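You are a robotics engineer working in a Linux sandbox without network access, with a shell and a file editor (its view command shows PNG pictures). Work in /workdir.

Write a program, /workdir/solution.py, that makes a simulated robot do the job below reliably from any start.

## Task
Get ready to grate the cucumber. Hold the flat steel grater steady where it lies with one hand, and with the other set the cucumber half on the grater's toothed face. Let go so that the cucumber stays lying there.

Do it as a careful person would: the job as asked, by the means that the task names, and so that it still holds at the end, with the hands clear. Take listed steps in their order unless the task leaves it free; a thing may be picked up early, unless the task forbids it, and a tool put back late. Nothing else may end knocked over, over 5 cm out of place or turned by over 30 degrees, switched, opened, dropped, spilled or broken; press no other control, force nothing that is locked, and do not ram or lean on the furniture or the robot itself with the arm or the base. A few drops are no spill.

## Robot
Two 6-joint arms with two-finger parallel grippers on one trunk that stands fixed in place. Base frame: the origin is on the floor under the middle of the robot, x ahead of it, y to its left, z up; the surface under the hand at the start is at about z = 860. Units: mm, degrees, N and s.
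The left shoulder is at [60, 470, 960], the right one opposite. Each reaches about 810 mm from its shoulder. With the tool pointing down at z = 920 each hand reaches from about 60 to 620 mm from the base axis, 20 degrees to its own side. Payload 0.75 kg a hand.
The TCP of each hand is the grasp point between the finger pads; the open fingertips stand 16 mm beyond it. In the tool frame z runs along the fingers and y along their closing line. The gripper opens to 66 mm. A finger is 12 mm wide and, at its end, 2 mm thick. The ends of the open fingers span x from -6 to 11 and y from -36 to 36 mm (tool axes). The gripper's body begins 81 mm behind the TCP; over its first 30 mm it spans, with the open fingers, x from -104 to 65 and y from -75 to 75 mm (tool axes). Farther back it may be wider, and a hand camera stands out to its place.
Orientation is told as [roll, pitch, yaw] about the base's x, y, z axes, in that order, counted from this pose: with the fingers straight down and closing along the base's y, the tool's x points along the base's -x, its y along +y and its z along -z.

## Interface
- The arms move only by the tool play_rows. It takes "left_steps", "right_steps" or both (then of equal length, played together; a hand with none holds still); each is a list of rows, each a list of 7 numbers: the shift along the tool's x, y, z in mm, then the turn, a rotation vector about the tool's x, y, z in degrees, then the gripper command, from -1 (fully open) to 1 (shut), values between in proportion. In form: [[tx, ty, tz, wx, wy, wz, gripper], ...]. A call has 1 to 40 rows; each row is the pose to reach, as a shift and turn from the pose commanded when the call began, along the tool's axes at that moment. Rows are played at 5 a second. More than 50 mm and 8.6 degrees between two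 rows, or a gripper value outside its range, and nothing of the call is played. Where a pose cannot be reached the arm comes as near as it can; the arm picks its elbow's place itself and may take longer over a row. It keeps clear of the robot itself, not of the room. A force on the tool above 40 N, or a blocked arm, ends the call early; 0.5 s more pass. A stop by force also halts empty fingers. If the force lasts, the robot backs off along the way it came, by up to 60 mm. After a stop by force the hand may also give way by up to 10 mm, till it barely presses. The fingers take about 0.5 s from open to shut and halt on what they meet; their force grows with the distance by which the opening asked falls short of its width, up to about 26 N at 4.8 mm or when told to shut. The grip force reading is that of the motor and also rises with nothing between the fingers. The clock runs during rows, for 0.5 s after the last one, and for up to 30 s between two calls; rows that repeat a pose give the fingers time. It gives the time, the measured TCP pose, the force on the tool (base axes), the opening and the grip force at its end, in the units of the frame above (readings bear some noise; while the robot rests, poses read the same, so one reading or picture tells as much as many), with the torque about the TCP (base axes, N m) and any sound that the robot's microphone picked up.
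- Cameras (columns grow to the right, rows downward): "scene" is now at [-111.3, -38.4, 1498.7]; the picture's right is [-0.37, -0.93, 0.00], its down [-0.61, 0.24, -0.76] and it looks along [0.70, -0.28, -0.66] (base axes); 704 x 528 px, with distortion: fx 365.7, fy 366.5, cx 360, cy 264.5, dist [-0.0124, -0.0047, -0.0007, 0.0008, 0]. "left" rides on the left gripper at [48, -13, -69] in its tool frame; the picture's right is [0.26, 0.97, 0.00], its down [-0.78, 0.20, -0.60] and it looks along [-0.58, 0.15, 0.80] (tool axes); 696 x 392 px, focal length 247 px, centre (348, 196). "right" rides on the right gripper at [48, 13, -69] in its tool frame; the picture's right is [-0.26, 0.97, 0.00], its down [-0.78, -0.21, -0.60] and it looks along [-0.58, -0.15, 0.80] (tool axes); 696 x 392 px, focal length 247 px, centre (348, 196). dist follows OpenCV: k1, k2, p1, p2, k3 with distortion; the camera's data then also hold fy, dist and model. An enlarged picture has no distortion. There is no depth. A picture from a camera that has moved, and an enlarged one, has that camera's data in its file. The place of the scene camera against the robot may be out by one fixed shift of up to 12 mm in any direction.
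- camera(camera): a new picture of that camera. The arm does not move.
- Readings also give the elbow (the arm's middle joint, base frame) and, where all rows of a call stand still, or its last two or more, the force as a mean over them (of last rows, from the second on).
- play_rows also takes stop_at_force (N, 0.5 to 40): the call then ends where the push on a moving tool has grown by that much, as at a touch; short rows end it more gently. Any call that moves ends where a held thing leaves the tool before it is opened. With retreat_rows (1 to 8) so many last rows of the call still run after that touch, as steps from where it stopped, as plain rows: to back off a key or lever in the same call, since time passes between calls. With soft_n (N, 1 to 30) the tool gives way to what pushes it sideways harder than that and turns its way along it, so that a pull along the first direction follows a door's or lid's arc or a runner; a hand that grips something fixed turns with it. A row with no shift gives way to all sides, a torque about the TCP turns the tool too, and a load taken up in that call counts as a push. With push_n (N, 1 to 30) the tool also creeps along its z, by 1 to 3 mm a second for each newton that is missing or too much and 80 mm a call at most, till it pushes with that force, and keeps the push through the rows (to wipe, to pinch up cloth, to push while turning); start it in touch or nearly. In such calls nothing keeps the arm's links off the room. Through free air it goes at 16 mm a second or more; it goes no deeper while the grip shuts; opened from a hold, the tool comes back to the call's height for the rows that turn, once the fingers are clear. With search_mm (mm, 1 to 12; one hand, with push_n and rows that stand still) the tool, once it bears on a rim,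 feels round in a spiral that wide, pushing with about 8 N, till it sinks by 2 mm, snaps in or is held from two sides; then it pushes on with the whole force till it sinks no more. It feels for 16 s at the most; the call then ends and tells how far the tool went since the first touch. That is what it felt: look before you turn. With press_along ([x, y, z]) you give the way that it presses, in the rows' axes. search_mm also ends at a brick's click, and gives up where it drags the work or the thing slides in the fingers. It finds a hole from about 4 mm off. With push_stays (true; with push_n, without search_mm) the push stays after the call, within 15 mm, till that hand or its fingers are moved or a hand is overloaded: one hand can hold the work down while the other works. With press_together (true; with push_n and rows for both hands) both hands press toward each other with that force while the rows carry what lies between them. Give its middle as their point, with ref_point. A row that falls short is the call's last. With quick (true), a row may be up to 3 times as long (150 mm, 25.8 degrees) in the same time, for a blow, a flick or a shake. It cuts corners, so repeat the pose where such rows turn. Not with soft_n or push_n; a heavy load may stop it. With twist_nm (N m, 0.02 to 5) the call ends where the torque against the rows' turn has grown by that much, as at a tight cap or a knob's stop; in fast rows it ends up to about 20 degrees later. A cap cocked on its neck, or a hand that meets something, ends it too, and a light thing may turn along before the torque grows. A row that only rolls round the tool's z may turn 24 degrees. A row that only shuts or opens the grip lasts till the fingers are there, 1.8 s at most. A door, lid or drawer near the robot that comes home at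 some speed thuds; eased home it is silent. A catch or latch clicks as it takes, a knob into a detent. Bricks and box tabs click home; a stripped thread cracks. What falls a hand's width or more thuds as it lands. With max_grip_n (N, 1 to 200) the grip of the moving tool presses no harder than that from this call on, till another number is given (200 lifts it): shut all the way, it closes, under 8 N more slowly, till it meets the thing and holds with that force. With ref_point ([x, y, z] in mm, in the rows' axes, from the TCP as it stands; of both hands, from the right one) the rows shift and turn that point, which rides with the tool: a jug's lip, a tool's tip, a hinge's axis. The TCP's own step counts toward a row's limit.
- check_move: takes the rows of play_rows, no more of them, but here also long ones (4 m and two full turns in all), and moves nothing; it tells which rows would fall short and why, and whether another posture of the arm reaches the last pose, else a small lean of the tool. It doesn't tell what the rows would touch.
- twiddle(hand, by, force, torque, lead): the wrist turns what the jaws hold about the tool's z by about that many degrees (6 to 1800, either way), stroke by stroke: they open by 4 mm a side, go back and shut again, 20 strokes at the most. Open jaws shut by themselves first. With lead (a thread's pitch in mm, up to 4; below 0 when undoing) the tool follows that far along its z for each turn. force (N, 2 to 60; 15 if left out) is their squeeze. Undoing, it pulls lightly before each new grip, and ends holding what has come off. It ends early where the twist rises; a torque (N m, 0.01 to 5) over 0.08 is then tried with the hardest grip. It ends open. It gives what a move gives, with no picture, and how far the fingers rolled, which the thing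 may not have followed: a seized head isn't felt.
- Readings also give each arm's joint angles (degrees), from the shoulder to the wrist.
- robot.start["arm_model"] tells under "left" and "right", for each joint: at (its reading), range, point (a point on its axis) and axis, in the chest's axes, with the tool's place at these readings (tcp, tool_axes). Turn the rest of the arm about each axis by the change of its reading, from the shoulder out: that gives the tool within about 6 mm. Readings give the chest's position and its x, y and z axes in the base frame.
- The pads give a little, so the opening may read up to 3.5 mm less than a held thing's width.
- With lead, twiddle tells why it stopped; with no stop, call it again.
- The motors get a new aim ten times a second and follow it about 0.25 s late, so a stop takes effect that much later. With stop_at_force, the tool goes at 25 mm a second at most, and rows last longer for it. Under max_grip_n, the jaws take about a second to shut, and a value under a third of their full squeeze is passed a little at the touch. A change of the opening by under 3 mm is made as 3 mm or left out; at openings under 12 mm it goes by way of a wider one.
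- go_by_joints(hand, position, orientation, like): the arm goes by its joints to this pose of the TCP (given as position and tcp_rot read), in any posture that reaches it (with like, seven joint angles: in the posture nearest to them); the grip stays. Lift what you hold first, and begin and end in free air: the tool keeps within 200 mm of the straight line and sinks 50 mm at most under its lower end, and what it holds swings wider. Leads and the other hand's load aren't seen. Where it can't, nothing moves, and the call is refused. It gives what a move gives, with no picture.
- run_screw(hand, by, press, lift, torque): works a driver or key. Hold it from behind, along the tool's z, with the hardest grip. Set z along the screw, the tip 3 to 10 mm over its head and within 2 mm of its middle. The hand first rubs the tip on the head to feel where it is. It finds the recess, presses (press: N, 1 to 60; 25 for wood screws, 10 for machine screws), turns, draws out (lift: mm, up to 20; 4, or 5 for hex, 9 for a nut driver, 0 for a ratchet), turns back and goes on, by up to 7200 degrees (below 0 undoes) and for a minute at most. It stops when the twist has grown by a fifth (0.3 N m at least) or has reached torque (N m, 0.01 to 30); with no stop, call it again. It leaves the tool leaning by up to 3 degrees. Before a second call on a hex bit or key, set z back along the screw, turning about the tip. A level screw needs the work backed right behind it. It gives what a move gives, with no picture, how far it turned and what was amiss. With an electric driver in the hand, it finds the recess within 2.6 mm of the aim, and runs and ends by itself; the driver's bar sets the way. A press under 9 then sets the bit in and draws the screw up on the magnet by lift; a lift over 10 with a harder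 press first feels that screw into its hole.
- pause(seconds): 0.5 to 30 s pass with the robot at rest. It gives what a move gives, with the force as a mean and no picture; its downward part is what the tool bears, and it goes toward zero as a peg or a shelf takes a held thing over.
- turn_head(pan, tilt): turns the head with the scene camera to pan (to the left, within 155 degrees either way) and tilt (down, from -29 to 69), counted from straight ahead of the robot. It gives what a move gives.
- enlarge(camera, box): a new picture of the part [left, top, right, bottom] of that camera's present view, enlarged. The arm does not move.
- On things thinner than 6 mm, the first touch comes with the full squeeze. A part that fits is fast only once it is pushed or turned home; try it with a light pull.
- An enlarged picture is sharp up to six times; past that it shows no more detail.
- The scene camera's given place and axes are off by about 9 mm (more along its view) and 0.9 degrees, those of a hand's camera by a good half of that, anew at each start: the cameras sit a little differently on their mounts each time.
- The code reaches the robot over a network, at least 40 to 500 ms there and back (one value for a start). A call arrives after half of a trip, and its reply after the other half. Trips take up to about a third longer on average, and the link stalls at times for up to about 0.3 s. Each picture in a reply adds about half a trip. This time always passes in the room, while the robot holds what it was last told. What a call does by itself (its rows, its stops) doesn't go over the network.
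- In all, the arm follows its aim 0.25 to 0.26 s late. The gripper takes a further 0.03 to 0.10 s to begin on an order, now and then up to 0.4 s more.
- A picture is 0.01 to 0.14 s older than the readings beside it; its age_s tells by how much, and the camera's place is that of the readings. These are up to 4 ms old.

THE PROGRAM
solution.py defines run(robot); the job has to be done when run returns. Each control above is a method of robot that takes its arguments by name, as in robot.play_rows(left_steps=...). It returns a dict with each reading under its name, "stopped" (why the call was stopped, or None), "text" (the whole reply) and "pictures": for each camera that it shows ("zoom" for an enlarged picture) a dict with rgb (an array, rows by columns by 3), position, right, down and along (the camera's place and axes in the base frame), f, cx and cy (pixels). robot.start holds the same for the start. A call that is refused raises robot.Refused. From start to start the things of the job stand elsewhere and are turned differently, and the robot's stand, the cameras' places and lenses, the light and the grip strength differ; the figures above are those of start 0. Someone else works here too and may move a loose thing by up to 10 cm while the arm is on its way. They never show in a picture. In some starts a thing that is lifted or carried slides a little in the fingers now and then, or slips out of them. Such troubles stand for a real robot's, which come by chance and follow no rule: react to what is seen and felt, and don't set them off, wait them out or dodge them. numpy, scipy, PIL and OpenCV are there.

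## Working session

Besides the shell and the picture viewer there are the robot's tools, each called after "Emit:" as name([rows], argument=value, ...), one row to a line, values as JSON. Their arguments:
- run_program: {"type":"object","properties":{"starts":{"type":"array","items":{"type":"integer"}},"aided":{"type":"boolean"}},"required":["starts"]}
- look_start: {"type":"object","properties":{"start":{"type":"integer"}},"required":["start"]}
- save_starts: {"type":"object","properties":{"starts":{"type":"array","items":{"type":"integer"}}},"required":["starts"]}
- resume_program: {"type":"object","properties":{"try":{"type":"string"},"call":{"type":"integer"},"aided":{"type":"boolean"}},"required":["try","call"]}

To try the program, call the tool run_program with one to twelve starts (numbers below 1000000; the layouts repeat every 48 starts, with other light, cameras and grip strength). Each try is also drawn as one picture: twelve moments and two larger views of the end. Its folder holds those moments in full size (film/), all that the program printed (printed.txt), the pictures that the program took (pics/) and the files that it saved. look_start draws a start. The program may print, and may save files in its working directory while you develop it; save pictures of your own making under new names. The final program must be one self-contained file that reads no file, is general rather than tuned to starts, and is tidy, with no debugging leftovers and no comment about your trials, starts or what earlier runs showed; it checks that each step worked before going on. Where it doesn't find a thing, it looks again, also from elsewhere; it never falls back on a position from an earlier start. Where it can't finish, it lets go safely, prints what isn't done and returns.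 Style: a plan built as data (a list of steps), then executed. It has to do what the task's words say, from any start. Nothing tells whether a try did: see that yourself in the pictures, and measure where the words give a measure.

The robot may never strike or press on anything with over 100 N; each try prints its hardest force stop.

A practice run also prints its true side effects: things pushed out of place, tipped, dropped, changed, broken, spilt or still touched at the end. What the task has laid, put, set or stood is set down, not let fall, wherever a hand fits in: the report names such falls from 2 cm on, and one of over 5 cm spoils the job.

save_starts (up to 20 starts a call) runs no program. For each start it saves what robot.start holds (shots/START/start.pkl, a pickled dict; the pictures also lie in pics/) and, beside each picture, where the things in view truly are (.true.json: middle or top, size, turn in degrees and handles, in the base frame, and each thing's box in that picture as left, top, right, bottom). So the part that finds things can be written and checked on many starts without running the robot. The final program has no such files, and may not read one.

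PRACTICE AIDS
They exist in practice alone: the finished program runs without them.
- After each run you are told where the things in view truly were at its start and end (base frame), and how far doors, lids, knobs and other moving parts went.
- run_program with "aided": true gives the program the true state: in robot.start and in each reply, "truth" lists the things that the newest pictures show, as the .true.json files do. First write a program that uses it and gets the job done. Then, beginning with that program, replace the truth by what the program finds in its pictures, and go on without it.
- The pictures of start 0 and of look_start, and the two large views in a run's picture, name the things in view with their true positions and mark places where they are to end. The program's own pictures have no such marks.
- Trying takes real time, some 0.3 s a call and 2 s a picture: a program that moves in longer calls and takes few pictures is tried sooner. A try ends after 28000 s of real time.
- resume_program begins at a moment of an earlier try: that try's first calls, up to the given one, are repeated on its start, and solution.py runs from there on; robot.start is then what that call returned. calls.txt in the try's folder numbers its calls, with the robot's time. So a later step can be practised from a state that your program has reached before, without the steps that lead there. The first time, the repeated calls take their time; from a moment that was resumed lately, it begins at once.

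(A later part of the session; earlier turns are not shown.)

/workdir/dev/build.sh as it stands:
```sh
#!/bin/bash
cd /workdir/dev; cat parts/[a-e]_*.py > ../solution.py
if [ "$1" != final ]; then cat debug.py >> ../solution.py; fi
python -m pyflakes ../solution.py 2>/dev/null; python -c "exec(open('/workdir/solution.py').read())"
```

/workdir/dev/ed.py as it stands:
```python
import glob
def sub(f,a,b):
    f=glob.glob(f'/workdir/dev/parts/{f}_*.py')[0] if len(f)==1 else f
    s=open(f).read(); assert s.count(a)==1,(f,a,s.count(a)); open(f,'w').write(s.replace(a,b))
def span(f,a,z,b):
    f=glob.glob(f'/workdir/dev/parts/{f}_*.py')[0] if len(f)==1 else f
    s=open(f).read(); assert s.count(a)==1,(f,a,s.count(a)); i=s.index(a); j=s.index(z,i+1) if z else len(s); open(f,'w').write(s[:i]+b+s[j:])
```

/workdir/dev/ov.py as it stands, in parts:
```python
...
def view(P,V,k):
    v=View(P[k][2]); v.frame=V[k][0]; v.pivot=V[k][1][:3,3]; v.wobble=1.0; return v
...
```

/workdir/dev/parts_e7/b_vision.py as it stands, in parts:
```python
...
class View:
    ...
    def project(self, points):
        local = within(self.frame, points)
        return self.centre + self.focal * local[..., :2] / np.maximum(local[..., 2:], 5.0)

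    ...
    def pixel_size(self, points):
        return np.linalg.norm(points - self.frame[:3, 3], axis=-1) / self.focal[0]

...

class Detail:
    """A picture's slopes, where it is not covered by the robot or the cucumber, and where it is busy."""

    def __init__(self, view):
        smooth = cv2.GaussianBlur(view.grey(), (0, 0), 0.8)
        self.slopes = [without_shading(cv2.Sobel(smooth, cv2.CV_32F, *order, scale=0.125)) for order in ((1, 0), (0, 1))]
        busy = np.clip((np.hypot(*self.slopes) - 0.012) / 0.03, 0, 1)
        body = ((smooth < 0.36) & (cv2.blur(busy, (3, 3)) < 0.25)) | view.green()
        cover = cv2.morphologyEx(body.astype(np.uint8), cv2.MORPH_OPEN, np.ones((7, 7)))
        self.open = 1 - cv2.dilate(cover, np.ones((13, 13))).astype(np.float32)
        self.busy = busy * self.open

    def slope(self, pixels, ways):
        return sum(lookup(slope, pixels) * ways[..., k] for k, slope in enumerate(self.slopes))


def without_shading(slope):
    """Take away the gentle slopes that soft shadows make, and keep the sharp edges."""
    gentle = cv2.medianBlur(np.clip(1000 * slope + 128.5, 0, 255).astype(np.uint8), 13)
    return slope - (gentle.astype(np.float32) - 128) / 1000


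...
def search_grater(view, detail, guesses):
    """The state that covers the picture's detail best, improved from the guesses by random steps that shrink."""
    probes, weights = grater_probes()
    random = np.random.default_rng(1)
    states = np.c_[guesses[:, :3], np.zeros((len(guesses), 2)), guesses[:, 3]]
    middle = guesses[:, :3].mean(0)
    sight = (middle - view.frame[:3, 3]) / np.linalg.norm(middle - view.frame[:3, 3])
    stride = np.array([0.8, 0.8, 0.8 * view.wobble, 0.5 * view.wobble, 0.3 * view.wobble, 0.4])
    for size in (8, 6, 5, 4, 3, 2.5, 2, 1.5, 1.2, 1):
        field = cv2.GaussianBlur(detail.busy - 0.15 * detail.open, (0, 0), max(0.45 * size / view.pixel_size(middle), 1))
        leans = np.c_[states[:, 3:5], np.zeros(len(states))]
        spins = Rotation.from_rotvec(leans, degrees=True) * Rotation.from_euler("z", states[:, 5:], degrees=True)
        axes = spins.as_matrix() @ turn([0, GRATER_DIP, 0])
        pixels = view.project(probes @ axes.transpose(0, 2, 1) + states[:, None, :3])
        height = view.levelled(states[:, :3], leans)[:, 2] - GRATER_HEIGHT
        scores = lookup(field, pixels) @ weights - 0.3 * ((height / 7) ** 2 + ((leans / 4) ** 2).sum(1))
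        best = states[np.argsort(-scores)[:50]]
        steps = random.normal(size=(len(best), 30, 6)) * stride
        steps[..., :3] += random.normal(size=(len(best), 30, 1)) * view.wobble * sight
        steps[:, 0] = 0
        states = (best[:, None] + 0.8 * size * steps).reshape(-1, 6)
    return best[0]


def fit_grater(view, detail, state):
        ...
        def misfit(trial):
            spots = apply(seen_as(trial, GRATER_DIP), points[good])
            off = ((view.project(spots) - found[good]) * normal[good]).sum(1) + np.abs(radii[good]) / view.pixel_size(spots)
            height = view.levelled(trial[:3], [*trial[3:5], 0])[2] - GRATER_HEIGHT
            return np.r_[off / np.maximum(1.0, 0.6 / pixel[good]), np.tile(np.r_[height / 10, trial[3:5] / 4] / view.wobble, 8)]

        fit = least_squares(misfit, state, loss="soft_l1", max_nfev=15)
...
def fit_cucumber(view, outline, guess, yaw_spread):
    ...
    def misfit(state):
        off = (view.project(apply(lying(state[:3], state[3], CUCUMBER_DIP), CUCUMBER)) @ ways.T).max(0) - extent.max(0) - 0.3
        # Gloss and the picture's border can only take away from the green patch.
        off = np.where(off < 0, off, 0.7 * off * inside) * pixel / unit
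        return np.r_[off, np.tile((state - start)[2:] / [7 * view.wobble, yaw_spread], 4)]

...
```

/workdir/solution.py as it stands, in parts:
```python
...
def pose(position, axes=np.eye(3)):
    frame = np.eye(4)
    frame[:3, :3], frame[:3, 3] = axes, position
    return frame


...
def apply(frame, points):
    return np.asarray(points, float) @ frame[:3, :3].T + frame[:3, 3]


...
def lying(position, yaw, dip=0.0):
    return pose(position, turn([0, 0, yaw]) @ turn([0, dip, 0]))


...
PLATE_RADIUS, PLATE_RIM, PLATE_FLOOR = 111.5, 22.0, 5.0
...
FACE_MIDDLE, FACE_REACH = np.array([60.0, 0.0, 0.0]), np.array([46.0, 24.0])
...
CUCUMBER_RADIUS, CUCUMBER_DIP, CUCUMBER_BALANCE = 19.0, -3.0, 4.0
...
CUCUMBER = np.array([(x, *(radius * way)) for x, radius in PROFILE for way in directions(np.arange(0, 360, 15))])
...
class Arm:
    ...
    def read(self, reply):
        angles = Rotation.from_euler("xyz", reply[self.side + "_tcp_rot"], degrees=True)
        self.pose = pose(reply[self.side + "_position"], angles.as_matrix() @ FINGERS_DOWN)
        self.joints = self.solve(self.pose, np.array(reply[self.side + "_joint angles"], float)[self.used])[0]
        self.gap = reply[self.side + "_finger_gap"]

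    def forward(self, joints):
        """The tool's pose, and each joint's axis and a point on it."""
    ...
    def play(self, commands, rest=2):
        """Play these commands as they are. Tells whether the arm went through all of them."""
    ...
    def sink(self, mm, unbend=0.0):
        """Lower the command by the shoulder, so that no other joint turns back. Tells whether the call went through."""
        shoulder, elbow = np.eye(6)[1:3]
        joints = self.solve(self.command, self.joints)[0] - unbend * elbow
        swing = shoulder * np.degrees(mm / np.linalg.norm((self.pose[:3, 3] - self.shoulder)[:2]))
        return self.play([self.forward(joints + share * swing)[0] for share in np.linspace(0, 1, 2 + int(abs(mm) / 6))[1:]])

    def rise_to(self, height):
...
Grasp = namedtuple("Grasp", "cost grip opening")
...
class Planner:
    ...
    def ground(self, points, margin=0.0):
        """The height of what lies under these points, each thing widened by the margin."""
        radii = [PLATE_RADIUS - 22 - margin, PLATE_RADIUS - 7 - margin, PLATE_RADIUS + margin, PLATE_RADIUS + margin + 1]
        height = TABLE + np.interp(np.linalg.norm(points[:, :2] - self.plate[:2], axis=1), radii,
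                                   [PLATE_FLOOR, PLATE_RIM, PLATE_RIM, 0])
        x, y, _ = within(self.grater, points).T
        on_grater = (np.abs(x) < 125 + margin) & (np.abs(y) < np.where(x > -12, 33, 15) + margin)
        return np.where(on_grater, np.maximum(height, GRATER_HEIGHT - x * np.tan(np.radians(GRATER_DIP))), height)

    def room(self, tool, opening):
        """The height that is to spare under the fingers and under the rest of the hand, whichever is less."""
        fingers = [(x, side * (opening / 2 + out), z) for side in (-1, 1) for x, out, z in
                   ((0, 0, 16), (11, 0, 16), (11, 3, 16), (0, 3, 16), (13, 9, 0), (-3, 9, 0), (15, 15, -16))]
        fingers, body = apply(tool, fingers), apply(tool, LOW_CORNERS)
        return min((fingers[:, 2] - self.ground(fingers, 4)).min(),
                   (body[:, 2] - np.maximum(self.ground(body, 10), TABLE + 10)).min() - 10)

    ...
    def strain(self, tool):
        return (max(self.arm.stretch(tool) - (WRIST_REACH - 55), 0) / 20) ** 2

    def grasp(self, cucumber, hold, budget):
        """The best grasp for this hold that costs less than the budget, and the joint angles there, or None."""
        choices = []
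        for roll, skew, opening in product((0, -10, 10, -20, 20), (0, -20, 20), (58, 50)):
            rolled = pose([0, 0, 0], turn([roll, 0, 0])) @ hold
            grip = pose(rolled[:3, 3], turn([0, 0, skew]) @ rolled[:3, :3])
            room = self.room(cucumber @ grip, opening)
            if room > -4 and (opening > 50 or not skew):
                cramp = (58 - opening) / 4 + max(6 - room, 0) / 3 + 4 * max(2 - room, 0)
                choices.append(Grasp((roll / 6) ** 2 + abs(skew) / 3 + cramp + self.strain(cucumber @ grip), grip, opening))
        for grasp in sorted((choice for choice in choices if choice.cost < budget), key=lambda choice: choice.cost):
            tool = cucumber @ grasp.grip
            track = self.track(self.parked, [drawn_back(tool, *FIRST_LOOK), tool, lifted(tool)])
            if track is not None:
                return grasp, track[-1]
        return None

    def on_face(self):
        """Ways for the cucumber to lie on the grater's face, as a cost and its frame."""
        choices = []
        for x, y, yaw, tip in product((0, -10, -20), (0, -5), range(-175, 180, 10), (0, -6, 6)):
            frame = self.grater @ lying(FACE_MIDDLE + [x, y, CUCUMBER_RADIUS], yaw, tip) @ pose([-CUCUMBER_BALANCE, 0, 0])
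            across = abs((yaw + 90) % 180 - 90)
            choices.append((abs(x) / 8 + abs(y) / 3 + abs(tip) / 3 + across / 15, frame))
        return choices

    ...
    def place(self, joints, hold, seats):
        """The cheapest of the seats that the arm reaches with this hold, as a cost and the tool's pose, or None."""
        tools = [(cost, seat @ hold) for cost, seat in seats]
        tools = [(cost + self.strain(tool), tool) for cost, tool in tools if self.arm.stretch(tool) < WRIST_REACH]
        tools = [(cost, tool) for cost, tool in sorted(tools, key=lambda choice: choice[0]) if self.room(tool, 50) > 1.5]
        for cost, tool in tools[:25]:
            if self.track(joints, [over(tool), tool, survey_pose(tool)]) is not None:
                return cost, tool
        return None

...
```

```bash
cd /workdir/dev; cp ../solution.py /tmp/before.py; cat > e12.py <<'EOF'
from ed import *
sub('b','''        self.slopes = [without_shading(cv2.Sobel(smooth, cv2.CV_32F, *order, scale=0.125)) for order in ((1, 0), (0, 1))]
''','''        self.slopes = [without_shading(cv2.Sobel(smooth, cv2.CV_32F, *order, scale=0.125))
                       for order in ((1, 0), (0, 1))]
''') if 'class Detail' in open('parts/b_vision.py').read() else sub('a','''        self.slopes = [without_shading(cv2.Sobel(smooth, cv2.CV_32F, *order, scale=0.125)) for order in ((1, 0), (0, 1))]
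''','''        self.slopes = [without_shading(cv2.Sobel(smooth, cv2.CV_32F, *order, scale=0.125))
                       for order in ((1, 0), (0, 1))]
''')
sub('b','''        field = cv2.GaussianBlur(detail.busy - 0.15 * detail.open, (0, 0), max(0.45 * size / view.pixel_size(middle), 1))
''','''        blur = max(0.45 * size / view.pixel_size(middle), 1)
        field = cv2.GaussianBlur(detail.busy - 0.15 * detail.open, (0, 0), blur)
''')
sub('b','''            off = ((view.project(spots) - found[good]) * normal[good]).sum(1) + np.abs(radii[good]) / view.pixel_size(spots)
''','''            half_width = np.abs(radii[good]) / view.pixel_size(spots)
            off = ((view.project(spots) - found[good]) * normal[good]).sum(1) + half_width
''')
sub('b','''            return np.r_[off / np.maximum(1.0, 0.6 / pixel[good]), np.tile(np.r_[height / 10, trial[3:5] / 4] / view.wobble, 8)]
''','''            prior = np.r_[height / 10, trial[3:5] / 4] / view.wobble
            return np.r_[off / np.maximum(1.0, 0.6 / pixel[good]), np.tile(prior, 8)]
''')
sub('b','''        off = (view.project(apply(lying(state[:3], state[3], CUCUMBER_DIP), CUCUMBER)) @ ways.T).max(0) - extent.max(0) - 0.3
''','''        silhouette = view.project(apply(lying(state[:3], state[3], CUCUMBER_DIP), CUCUMBER))
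        off = (silhouette @ ways.T).max(0) - extent.max(0) - 0.3
''')
sub('c','''        return self.play([self.forward(joints + share * swing)[0] for share in np.linspace(0, 1, 2 + int(abs(mm) / 6))[1:]])
''','''        shares = np.linspace(0, 1, 2 + int(abs(mm) / 6))[1:]
        return self.play([self.forward(joints + share * swing)[0] for share in shares])
''')
sub('d','''        radii = [PLATE_RADIUS - 22 - margin, PLATE_RADIUS - 7 - margin, PLATE_RADIUS + margin, PLATE_RADIUS + margin + 1]
''','''        radii = PLATE_RADIUS + np.array([-22 - margin, -7 - margin, margin, margin + 1])
''')
sub('d','''                choices.append(Grasp((roll / 6) ** 2 + abs(skew) / 3 + cramp + self.strain(cucumber @ grip), grip, opening))
''','''                cost = (roll / 6) ** 2 + abs(skew) / 3 + cramp + self.strain(cucumber @ grip)
                choices.append(Grasp(cost, grip, opening))
''')
sub('d','''            frame = self.grater @ lying(FACE_MIDDLE + [x, y, CUCUMBER_RADIUS], yaw, tip) @ pose([-CUCUMBER_BALANCE, 0, 0])
''','''            balanced = self.grater @ lying(FACE_MIDDLE + [x, y, CUCUMBER_RADIUS], yaw, tip)
            frame = balanced @ pose([-CUCUMBER_BALANCE, 0, 0])
''')
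sub('d','''        tools = [(cost, tool) for cost, tool in sorted(tools, key=lambda choice: choice[0]) if self.room(tool, 50) > 1.5]
        for cost, tool in tools[:25]:
''','''        tools = [(cost, tool) for cost, tool in tools if self.room(tool, 50) > 1.5]
        for cost, tool in sorted(tools, key=lambda choice: choice[0])[:25]:
''')
EOF
python e12.py; ./build.sh final; diff /tmp/before.py ../solution.py | grep -c '^[<>]'; awk 'length>120{print FNR": "length}' ../solution.py; python t8.py 1 6; tail -25 ../solution.py; md5sum ../solution.py
```

```text
30
1 [466.  13.] [ 580. -188.] 106 x4 h106 p42 r-10 yawoff 10 58 -> h55 p39 r4 [58. -3. 19.] [55. 16. 41.] clr 37 3.3s
6 [516.  64.] [ 495. -247.] 135 x18 h-45 p46 r0 yawoff 0 58 -> h45 p49 r3 [63. -2. 19.] [45.  4. 31.] clr 29 1.9s
]
MOST_SETBACKS = 8


def run(robot):
    job, names = Job(robot), [step.name for step in PLAN]
    at, setbacks = 0, 0
    while at < len(PLAN) and setbacks <= MOST_SETBACKS:
        step = PLAN[at]
        try:
            if step.only_if(job):
                step.action(job)
            at += 1
        except (Failed, robot.Refused) as trouble:
            print(f"Could not {step.name}: {trouble}.")
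            at, setbacks = names.index(step.again_from), setbacks + 1
    if at == len(PLAN):
        print("The cucumber half lies on the grater's face and the hands are clear.")
        return
    for let_go in (job.clear_right_hand, job.release_grater):
        try:
            let_go()
        except (Failed, robot.Refused) as trouble:
            print(f"Could not clear a hand: {trouble}.")
    print("Not done: " + "; ".join(names[at:]) + ".")
f95c782b57149fad87fdd2a44ab49d72  ../solution.py
```

Emit:
run_program(starts=[36,37,38,39,40,41,42,43,44,45,46,47])

```text
start 36: the program ran to its end; ended at 153 s after 77 calls; force stops 0; side effects: none; picture: runs/023_start36/film.png
truly, at the start (base frame, mm): grater middle [466.0, 14.0, 878.0], turned -90.0 degrees; cucumber half middle [493.0, -312.0, 879.0], turned -123.0 degrees; sponge middle [630.0, 670.0, 876.0]; tea strainer middle [630.0, 500.0, 884.0], turned 75.0 degrees; dish brush middle [580.0, 980.0, 930.0], turned -82.0 degrees; plate middle [500.0, 0.0, 871.0], turned -90.0 degrees
truly, at the end (base frame, mm): grater middle [466.0, 14.0, 878.0], turned -91.0 degrees; cucumber half middle [539.0, 19.0, 892.0], turned -134.0 degrees; kitchen scale tare button middle [590.0, -609.0, 879.0], slid to -0.0 (shut 0.0, open 2.0); small glass bowl middle [640.0, 300.0, 884.0], turned -90.0 degrees; tea strainer middle [630.0, 500.0, 884.0], turned 75.0 degrees; mask brush middle [641.0, -396.0, 864.0], turned 8.0 degrees
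truly, parts that move: kitchen scale tare button slides from 0 (shut) to 2 (open) mm: -0 at the start, -0 to -0 on the way, -0 at the end
The cucumber half lies on the grater's face and the hands are clear.

start 37: the program ran to its end; ended at 138 s after 78 calls; force stops 0; side effects: none; picture: runs/023_start37/film.png
truly, at the start (base frame, mm): grater middle [516.0, 13.0, 878.0], turned -90.0 degrees; cucumber half middle [537.0, -264.0, 879.0], turned 163.0 degrees; teaspoon middle [700.0, -275.0, 867.0], turned -6.0 degrees; mask brush middle [690.0, -396.0, 864.0], turned 8.0 degrees; plate middle [550.0, 0.0, 871.0], turned -90.0 degrees; spoon middle [710.0, -335.0, 869.0], turned 3.0 degrees; kitchen scale tare button middle [640.0, -609.0, 879.0], slid to -0.0 (shut 0.0, open 2.0)
truly, at the end (base frame, mm): grater middle [515.0, 12.0, 878.0], turned -90.0 degrees; cucumber half middle [580.0, 19.0, 893.0], turned -131.0 degrees; kitchen scale tare button middle [640.0, -609.0, 879.0], slid to -0.0 (shut 0.0, open 2.0); small glass bowl middle [690.0, 300.0, 884.0], turned -90.0 degrees
truly, parts that move: kitchen scale tare button slides from 0 (shut) to 2 (open) mm: -0 at the start, -0 to -0 on the way, -0 at the end
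The cucumber half lies on the grater's face and the hands are clear.

start 38: the program ran to its end; ended at 157 s after 80 calls; force stops 0; side effects: none; picture: runs/023_start38/film.png
truly, at the start (base frame, mm): grater middle [466.0, -36.0, 878.0], turned -90.0 degrees; cucumber half middle [398.0, -245.0, 879.0], turned -5.0 degrees; plate middle [500.0, -50.0, 871.0], turned -90.0 degrees; small glass bowl middle [640.0, 250.0, 884.0], turned -90.0 degrees
truly, at the end (base frame, mm): grater middle [466.0, -40.0, 878.0], turned -90.0 degrees; cucumber half middle [527.0, -48.0, 893.0], turned 45.0 degrees; tea strainer middle [630.0, 450.0, 884.0], turned 75.0 degrees; kitchen scale tare button middle [590.0, -659.0, 879.0], slid to -0.0 (shut 0.0, open 2.0); small glass bowl middle [640.0, 250.0, 884.0], turned -90.0 degrees; mask brush middle [641.0, -446.0, 864.0], turned 8.0 degrees
truly, parts that move: kitchen scale tare button slides from 0 (shut) to 2 (open) mm: -0 at the start, -0 to -0 on the way, -0 at the end
The cucumber half lies on the grater's face and the hands are clear.

start 39: the program ran to its end; ended at 136 s after 79 calls; force stops 0; side effects: none; picture: runs/023_start39/film.png
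truly, at the start (base frame, mm): grater middle [416.0, 64.0, 878.0], turned -90.0 degrees; cucumber half middle [369.0, -165.0, 879.0], turned 127.0 degrees; plate middle [450.0, 50.0, 871.0], turned -90.0 degrees; small glass bowl middle [590.0, 350.0, 884.0], turned -90.0 degrees; teaspoon middle [600.0, -225.0, 867.0], turned -6.0 degrees
truly, at the end (base frame, mm): grater middle [415.0, 62.0, 878.0], turned -90.0 degrees; cucumber half middle [470.0, 55.0, 893.0], turned 54.0 degrees; kitchen scale tare button middle [540.0, -559.0, 879.0], slid to -0.0 (shut 0.0, open 2.0); small glass bowl middle [590.0, 350.0, 884.0], turned -90.0 degrees; tea strainer middle [580.0, 550.0, 884.0], turned 75.0 degrees; kitchen scale middle [630.0, -510.0, 869.0], turned -94.0 degrees; mask brush middle [591.0, -346.0, 864.0], turned 8.0 degrees; plate middle [450.0, 50.0, 871.0], turned -90.0 degrees
truly, parts that move: kitchen scale tare button slides from 0 (shut) to 2 (open) mm: -0 at the start, -0 to -0 on the way, -0 at the end
The cucumber half lies on the grater's face and the hands are clear.

start 40: the program ran to its end; ended at 151 s after 78 calls; force stops 0; side effects: none; picture: runs/023_start40/film.png
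truly, at the start (base frame, mm): grater middle [416.0, 64.0, 878.0], turned -90.0 degrees; cucumber half middle [336.0, -140.0, 879.0], turned -174.0 degrees; plate middle [450.0, 50.0, 871.0], turned -90.0 degrees; small glass bowl middle [590.0, 350.0, 884.0], turned -90.0 degrees; teaspoon middle [600.0, -225.0, 867.0], turned -6.0 degrees
truly, at the end (base frame, mm): grater middle [415.0, 61.0, 878.0], turned -90.0 degrees; cucumber half middle [482.0, 62.0, 893.0], turned -131.0 degrees; kitchen scale tare button middle [540.0, -559.0, 879.0], slid to -0.0 (shut 0.0, open 2.0); small glass bowl middle [590.0, 350.0, 884.0], turned -90.0 degrees; kitchen scale middle [630.0, -510.0, 869.0], turned -94.0 degrees; tea strainer middle [580.0, 550.0, 884.0], turned 75.0 degrees; mask brush middle [591.0, -346.0, 864.0], turned 8.0 degrees; plate middle [450.0, 50.0, 871.0], turned -90.0 degrees
truly, parts that move: kitchen scale tare button slides from 0 (shut) to 2 (open) mm: -0 at the start, -0 to -0 on the way, -0 at the end
The cucumber half lies on the grater's face and the hands are clear.

start 41: the program ran to its end; ended at 152 s after 80 calls; force stops 0; side effects: none; picture: runs/023_start41/film.png
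truly, at the start (base frame, mm): grater middle [466.0, 13.0, 878.0], turned -90.0 degrees; cucumber half middle [430.0, -312.0, 879.0], turned -21.0 degrees; plate middle [500.0, 0.0, 871.0], turned -90.0 degrees
truly, at the end (base frame, mm): grater middle [465.0, 12.0, 878.0], turned -90.0 degrees; cucumber half middle [521.0, 6.0, 893.0], turned 47.0 degrees; kitchen scale tare button middle [590.0, -609.0, 879.0], slid to -0.0 (shut 0.0, open 2.0); small glass bowl middle [640.0, 300.0, 884.0], turned -90.0 degrees; tea strainer middle [630.0, 500.0, 884.0], turned 75.0 degrees; mask brush middle [640.0, -396.0, 864.0], turned 8.0 degrees
truly, parts that move: kitchen scale tare button slides from 0 (shut) to 2 (open) mm: -0 at the start, -0 to -0 on the way, -0 at the end
The cucumber half lies on the grater's face and the hands are clear.

start 42: the program ran to its end; ended at 141 s after 78 calls; force stops 0; side effects: none; picture: runs/023_start42/film.png
truly, at the start (base frame, mm): grater middle [466.0, 13.0, 878.0], turned -90.0 degrees; cucumber half middle [454.0, -261.0, 879.0], turned 142.0 degrees; sponge middle [630.0, 670.0, 876.0]; tea strainer middle [630.0, 500.0, 884.0], turned 75.0 degrees; dish brush middle [580.0, 980.0, 930.0], turned -82.0 degrees; plate middle [500.0, 0.0, 871.0], turned -90.0 degrees; teaspoon middle [650.0, -275.0, 867.0], turned -6.0 degrees; mask brush middle [640.0, -396.0, 864.0], turned 8.0 degrees; spoon middle [660.0, -335.0, 869.0], turned 3.0 degrees
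truly, at the end (base frame, mm): grater middle [466.0, 14.0, 878.0], turned -91.0 degrees; cucumber half middle [521.0, 5.0, 893.0], turned 46.0 degrees; kitchen scale tare button middle [590.0, -609.0, 879.0], slid to -0.0 (shut 0.0, open 2.0); small glass bowl middle [640.0, 300.0, 884.0], turned -90.0 degrees; tea strainer middle [630.0, 500.0, 884.0], turned 75.0 degrees; mask brush middle [640.0, -396.0, 864.0], turned 8.0 degrees
truly, parts that move: kitchen scale tare button slides from 0 (shut) to 2 (open) mm: -0 at the start, -0 to -0 on the way, -0 at the end
The cucumber half lies on the grater's face and the hands are clear.

start 43: the program ran to its end; ended at 132 s after 76 calls; force stops 0; side effects: none; picture: runs/023_start43/film.png
truly, at the start (base frame, mm): grater middle [416.0, 13.0, 878.0], turned -90.0 degrees; cucumber half middle [413.0, -277.0, 879.0], turned -116.0 degrees; plate middle [450.0, 0.0, 871.0], turned -90.0 degrees; teaspoon middle [600.0, -275.0, 867.0], turned -6.0 degrees; small glass bowl middle [590.0, 300.0, 884.0], turned -90.0 degrees; mask brush middle [590.0, -396.0, 864.0], turned 8.0 degrees; spoon middle [610.0, -335.0, 869.0], turned 3.0 degrees
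truly, at the end (base frame, mm): grater middle [417.0, 10.0, 878.0], turned -90.0 degrees; cucumber half middle [480.0, 6.0, 893.0], turned 46.0 degrees; kitchen scale tare button middle [540.0, -609.0, 879.0], slid to -0.0 (shut 0.0, open 2.0); small glass bowl middle [590.0, 300.0, 884.0], turned -90.0 degrees; tea strainer middle [580.0, 500.0, 884.0], turned 75.0 degrees; mask brush middle [590.0, -396.0, 864.0], turned 8.0 degrees; kitchen scale middle [630.0, -560.0, 869.0], turned -94.0 degrees; spoon middle [610.0, -335.0, 869.0], turned 3.0 degrees
truly, parts that move: kitchen scale tare button slides from 0 (shut) to 2 (open) mm: -0 at the start, -0 to -0 on the way, -0 at the end
The cucumber half lies on the grater's face and the hands are clear.

start 44: the program ran to its end; ended at 147 s after 79 calls; force stops 0; side effects: none; picture: runs/023_start44/film.png
truly, at the start (base frame, mm): grater middle [416.0, 64.0, 878.0], turned -90.0 degrees; cucumber half middle [379.0, -119.0, 879.0], turned -29.0 degrees; plate middle [450.0, 50.0, 871.0], turned -90.0 degrees; teaspoon middle [600.0, -225.0, 867.0], turned -6.0 degrees; spoon middle [610.0, -285.0, 869.0], turned 3.0 degrees; mask brush middle [591.0, -346.0, 864.0], turned 8.0 degrees
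truly, at the end (base frame, mm): grater middle [416.0, 62.0, 878.0], turned -90.0 degrees; cucumber half middle [488.0, 62.0, 892.0], turned -139.0 degrees; kitchen scale tare button middle [540.0, -559.0, 879.0], slid to -0.0 (shut 0.0, open 2.0); small glass bowl middle [590.0, 350.0, 884.0], turned -90.0 degrees; tea strainer middle [580.0, 550.0, 884.0], turned 75.0 degrees; kitchen scale middle [630.0, -510.0, 869.0], turned -94.0 degrees; mask brush middle [591.0, -346.0, 864.0], turned 8.0 degrees; plate middle [450.0, 50.0, 871.0], turned -90.0 degrees
truly, parts that move: kitchen scale tare button slides from 0 (shut) to 2 (open) mm: -0 at the start, -0 to -0 on the way, -0 at the end
The cucumber half lies on the grater's face and the hands are clear.

start 45: the program ran to its end; ended at 151 s after 82 calls; force stops 1, the hardest at 40 N; side effects: none; picture: runs/023_start45/film.png
truly, at the start (base frame, mm): grater middle [416.0, 163.0, 878.0], turned -90.0 degrees; cucumber half middle [430.0, -168.0, 879.0], turned 6.0 degrees; plate middle [450.0, 150.0, 871.0], turned -90.0 degrees; teaspoon middle [600.0, -125.0, 867.0], turned -6.0 degrees; mask brush middle [590.0, -246.0, 864.0], turned 8.0 degrees; small glass bowl middle [590.0, 450.0, 884.0], turned -90.0 degrees; spoon middle [610.0, -185.0, 869.0], turned 3.0 degrees
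truly, at the end (base frame, mm): grater middle [416.0, 163.0, 878.0], turned -90.0 degrees; cucumber half middle [459.0, 156.0, 894.0], turned 54.0 degrees; kitchen scale tare button middle [540.0, -459.0, 879.0], slid to -0.0 (shut 0.0, open 2.0); plate middle [450.0, 150.0, 871.0], turned -90.0 degrees; small glass bowl middle [590.0, 450.0, 884.0], turned -90.0 degrees; kitchen scale middle [630.0, -410.0, 869.0], turned -94.0 degrees; mask brush middle [590.0, -246.0, 864.0], turned 8.0 degrees
truly, parts that move: kitchen scale tare button slides from 0 (shut) to 2 (open) mm: -0 at the start, -0 to -0 on the way, -0 at the end
The cucumber half lies on the grater's face and the hands are clear.

start 46: the program ran to its end; ended at 180 s after 83 calls; force stops 0; side effects: none; picture: runs/023_start46/film.png
truly, at the start (base frame, mm): grater middle [516.0, 14.0, 878.0], turned -90.0 degrees; cucumber half middle [521.0, -292.0, 879.0], turned -77.0 degrees; plate middle [550.0, 0.0, 871.0], turned -90.0 degrees; teaspoon middle [700.0, -275.0, 867.0], turned -6.0 degrees
truly, at the end (base frame, mm): grater middle [516.0, 12.0, 878.0], turned -90.0 degrees; cucumber half middle [571.0, 6.0, 893.0], turned 42.0 degrees; kitchen scale tare button middle [640.0, -609.0, 879.0], slid to -0.0 (shut 0.0, open 2.0); small glass bowl middle [690.0, 300.0, 884.0], turned -90.0 degrees
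truly, parts that move: kitchen scale tare button slides from 0 (shut) to 2 (open) mm: -0 at the start, -0 to -0 on the way, -0 at the end
The cucumber half lies on the grater's face and the hands are clear.

start 47: the program ran to its end; ended at 146 s after 77 calls; force stops 0; side effects: none; picture: runs/023_start47/film.png
truly, at the start (base frame, mm): grater middle [416.0, 13.0, 878.0], turned -90.0 degrees; cucumber half middle [402.0, -223.0, 879.0], turned -40.0 degrees; plate middle [450.0, 0.0, 871.0], turned -90.0 degrees; small glass bowl middle [590.0, 300.0, 884.0], turned -90.0 degrees; teaspoon middle [600.0, -275.0, 867.0], turned -6.0 degrees
truly, at the end (base frame, mm): grater middle [416.0, 12.0, 878.0], turned -90.0 degrees; cucumber half middle [474.0, 8.0, 893.0], turned 36.0 degrees; kitchen scale tare button middle [540.0, -609.0, 879.0], slid to -0.0 (shut 0.0, open 2.0); small glass bowl middle [590.0, 300.0, 884.0], turned -90.0 degrees; tea strainer middle [580.0, 500.0, 884.0], turned 75.0 degrees; mask brush middle [590.0, -396.0, 864.0], turned 8.0 degrees; kitchen scale middle [630.0, -560.0, 869.0], turned -94.0 degrees; spoon middle [610.0, -335.0, 869.0], turned 3.0 degrees; teaspoon middle [600.0, -275.0, 867.0], turned -6.0 degrees
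truly, parts that move: kitchen scale tare button slides from 0 (shut) to 2 (open) mm: -0 at the start, -0 to -0 on the way, -0 at the end
The cucumber half lies on the grater's face and the hands are clear.
```

```bash
cd /workdir/dev; ls ../runs/023_start45 ../runs/023_start45/pics | head -70 | tr '\n' ' '; echo; grep -n -i -B3 -A2 'stop' ../runs/023_start45/calls.txt | cut -c1-220 | head -30; python - <<'EOF'
import glob,cv2,numpy as np
ims=[]
for s in range(36,48):
    f=sorted(glob.glob(f'/workdir/runs/023_start{s}/pics/*zoom*.png')+glob.glob(f'/workdir/runs/023_start{s}/pics/*zoom*.jpg'))[-1]
    im=cv2.resize(cv2.imread(f),(360,270),interpolation=cv2.INTER_AREA); cv2.putText(im,str(s),(5,22),0,0.7,(0,0,255),2); ims.append(im)
cv2.imwrite('v.png',np.vstack([np.hstack(ims[k:k+4]) for k in (0,4,8)]))
EOF
```

```text
../runs/023_start45: calls.txt film film.png pics printed.txt solution.py  ../runs/023_start45/pics: 000_left.json 000_left.png 000_right.json 000_right.png 000_scene.json 000_scene.png 003_left.json 003_left.png 006_left.json 006_left.png 009_right.json 009_right.png 012_right.json 012_right.png 015_scene.json 015_scene.png 016_zoom.json 016_zoom.png 019_left.json 019_left.png 022_left.json 022_left.png 024_left.json 024_left.png 027_left.json 027_left.png 033_scene.json 033_scene.png 034_zoom.json 034_zoom.png 038_right.json 038_right.png 042_right.json 042_right.png 044_right.json 044_right.png 047_right.json 047_right.png 049_right.json 049_right.png 057_right.json 057_right.png 088_right.json 088_right.png 102_scene.json 102_scene.png 103_zoom.json 103_zoom.png 
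```

View /workdir/dev/v.png

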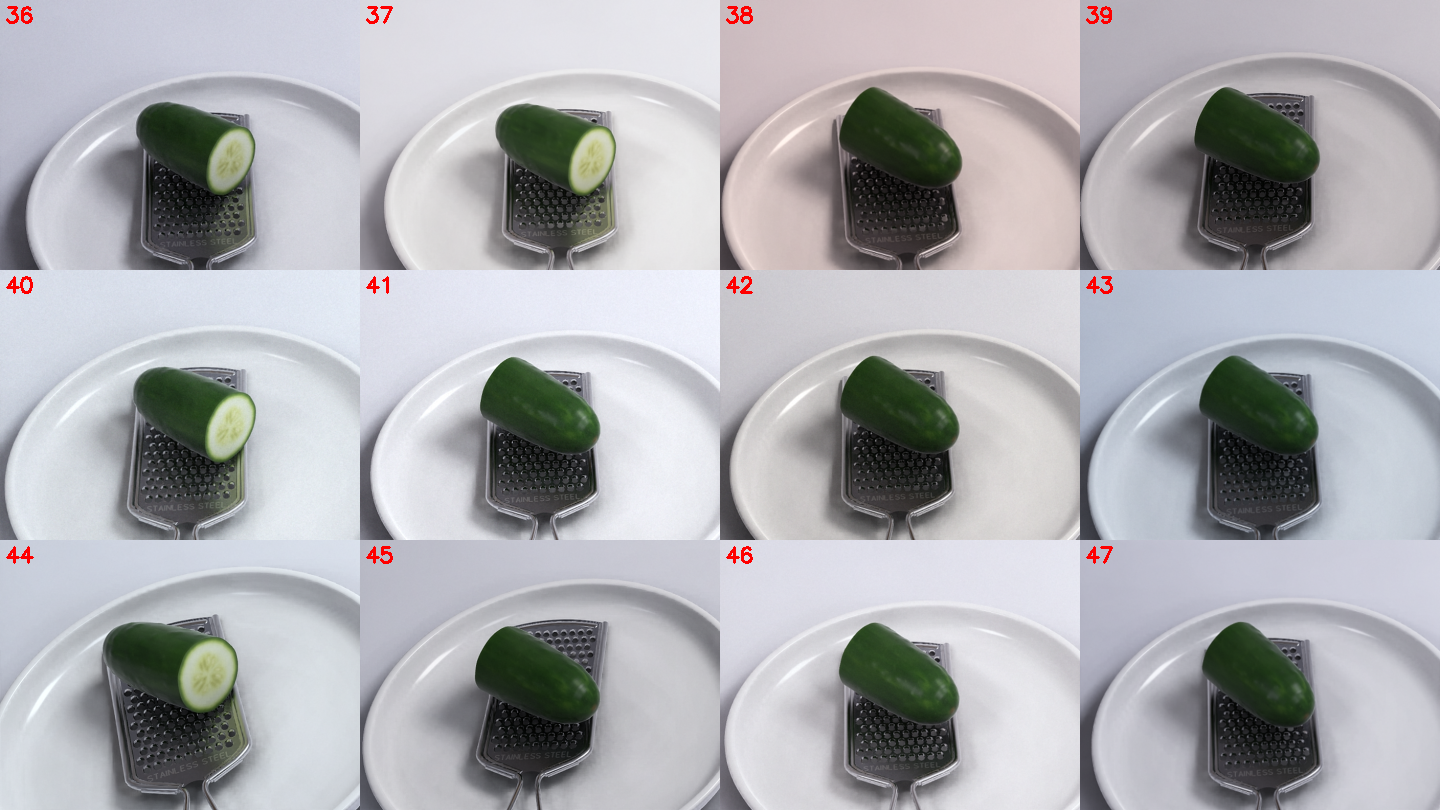

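View /workdir/runs/023_start45/film.png

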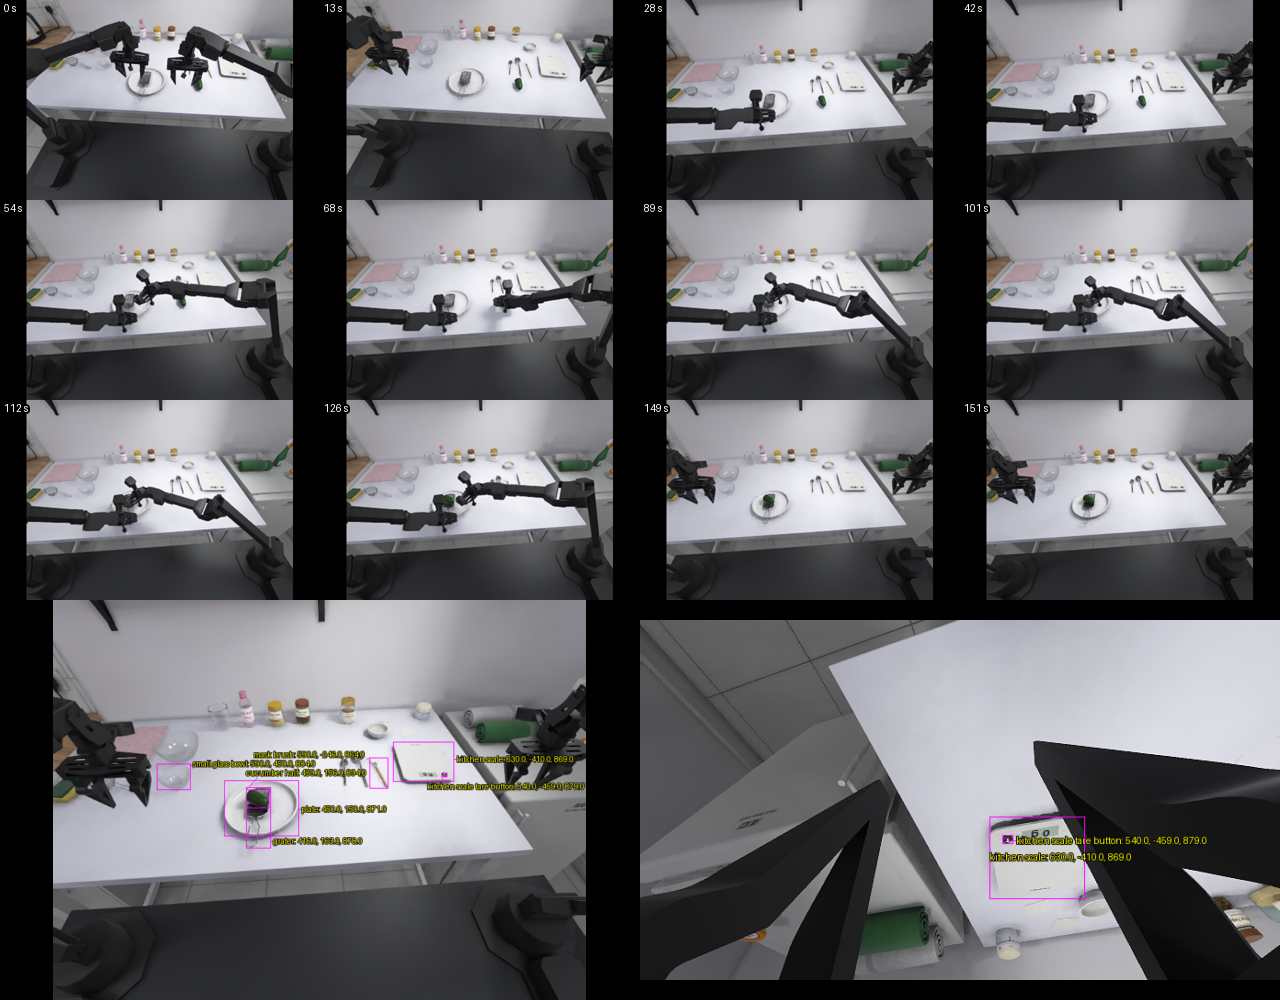

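```bash
cd /workdir; cmp solution.py runs/023_start45/solution.py && echo same; sed -n 50,92p runs/023_start45/calls.txt | cut -c1-110; cat runs/023_start45/printed.txt
```

```text
same
50 90.2 s play_rows
51 92.0 s play_rows
52 93.5 s play_rows
53 94.9 s play_rows
54 96.3 s play_rows
55 97.8 s play_rows
56 99.5 s play_rows
57 100.9 s play_rows
58 102.9 s play_rows
59 104.7 s play_rows
60 106.6 s play_rows
61 108.4 s play_rows
62 110.2 s play_rows
63 112.3 s play_rows
64 114.2 s play_rows
65 116.0 s play_rows
66 118.9 s play_rows
67 120.5 s play_rows
68 123.1 s play_rows
69 125.5 s pause
70 125.8 s camera
71 127.6 s play_rows
72 132.2 s play_rows
73 133.7 s play_rows
74 135.3 s play_rows
75 137.0 s play_rows
76 140.6 s play_rows
77 142.2 s play_rows
78 145.2 s play_rows
79 148.0 s pause
80 149.2 s turn_head
81 149.6 s camera
82 150.2 s enlarge
The cucumber half lies on the grater's face and the hands are clear.
```

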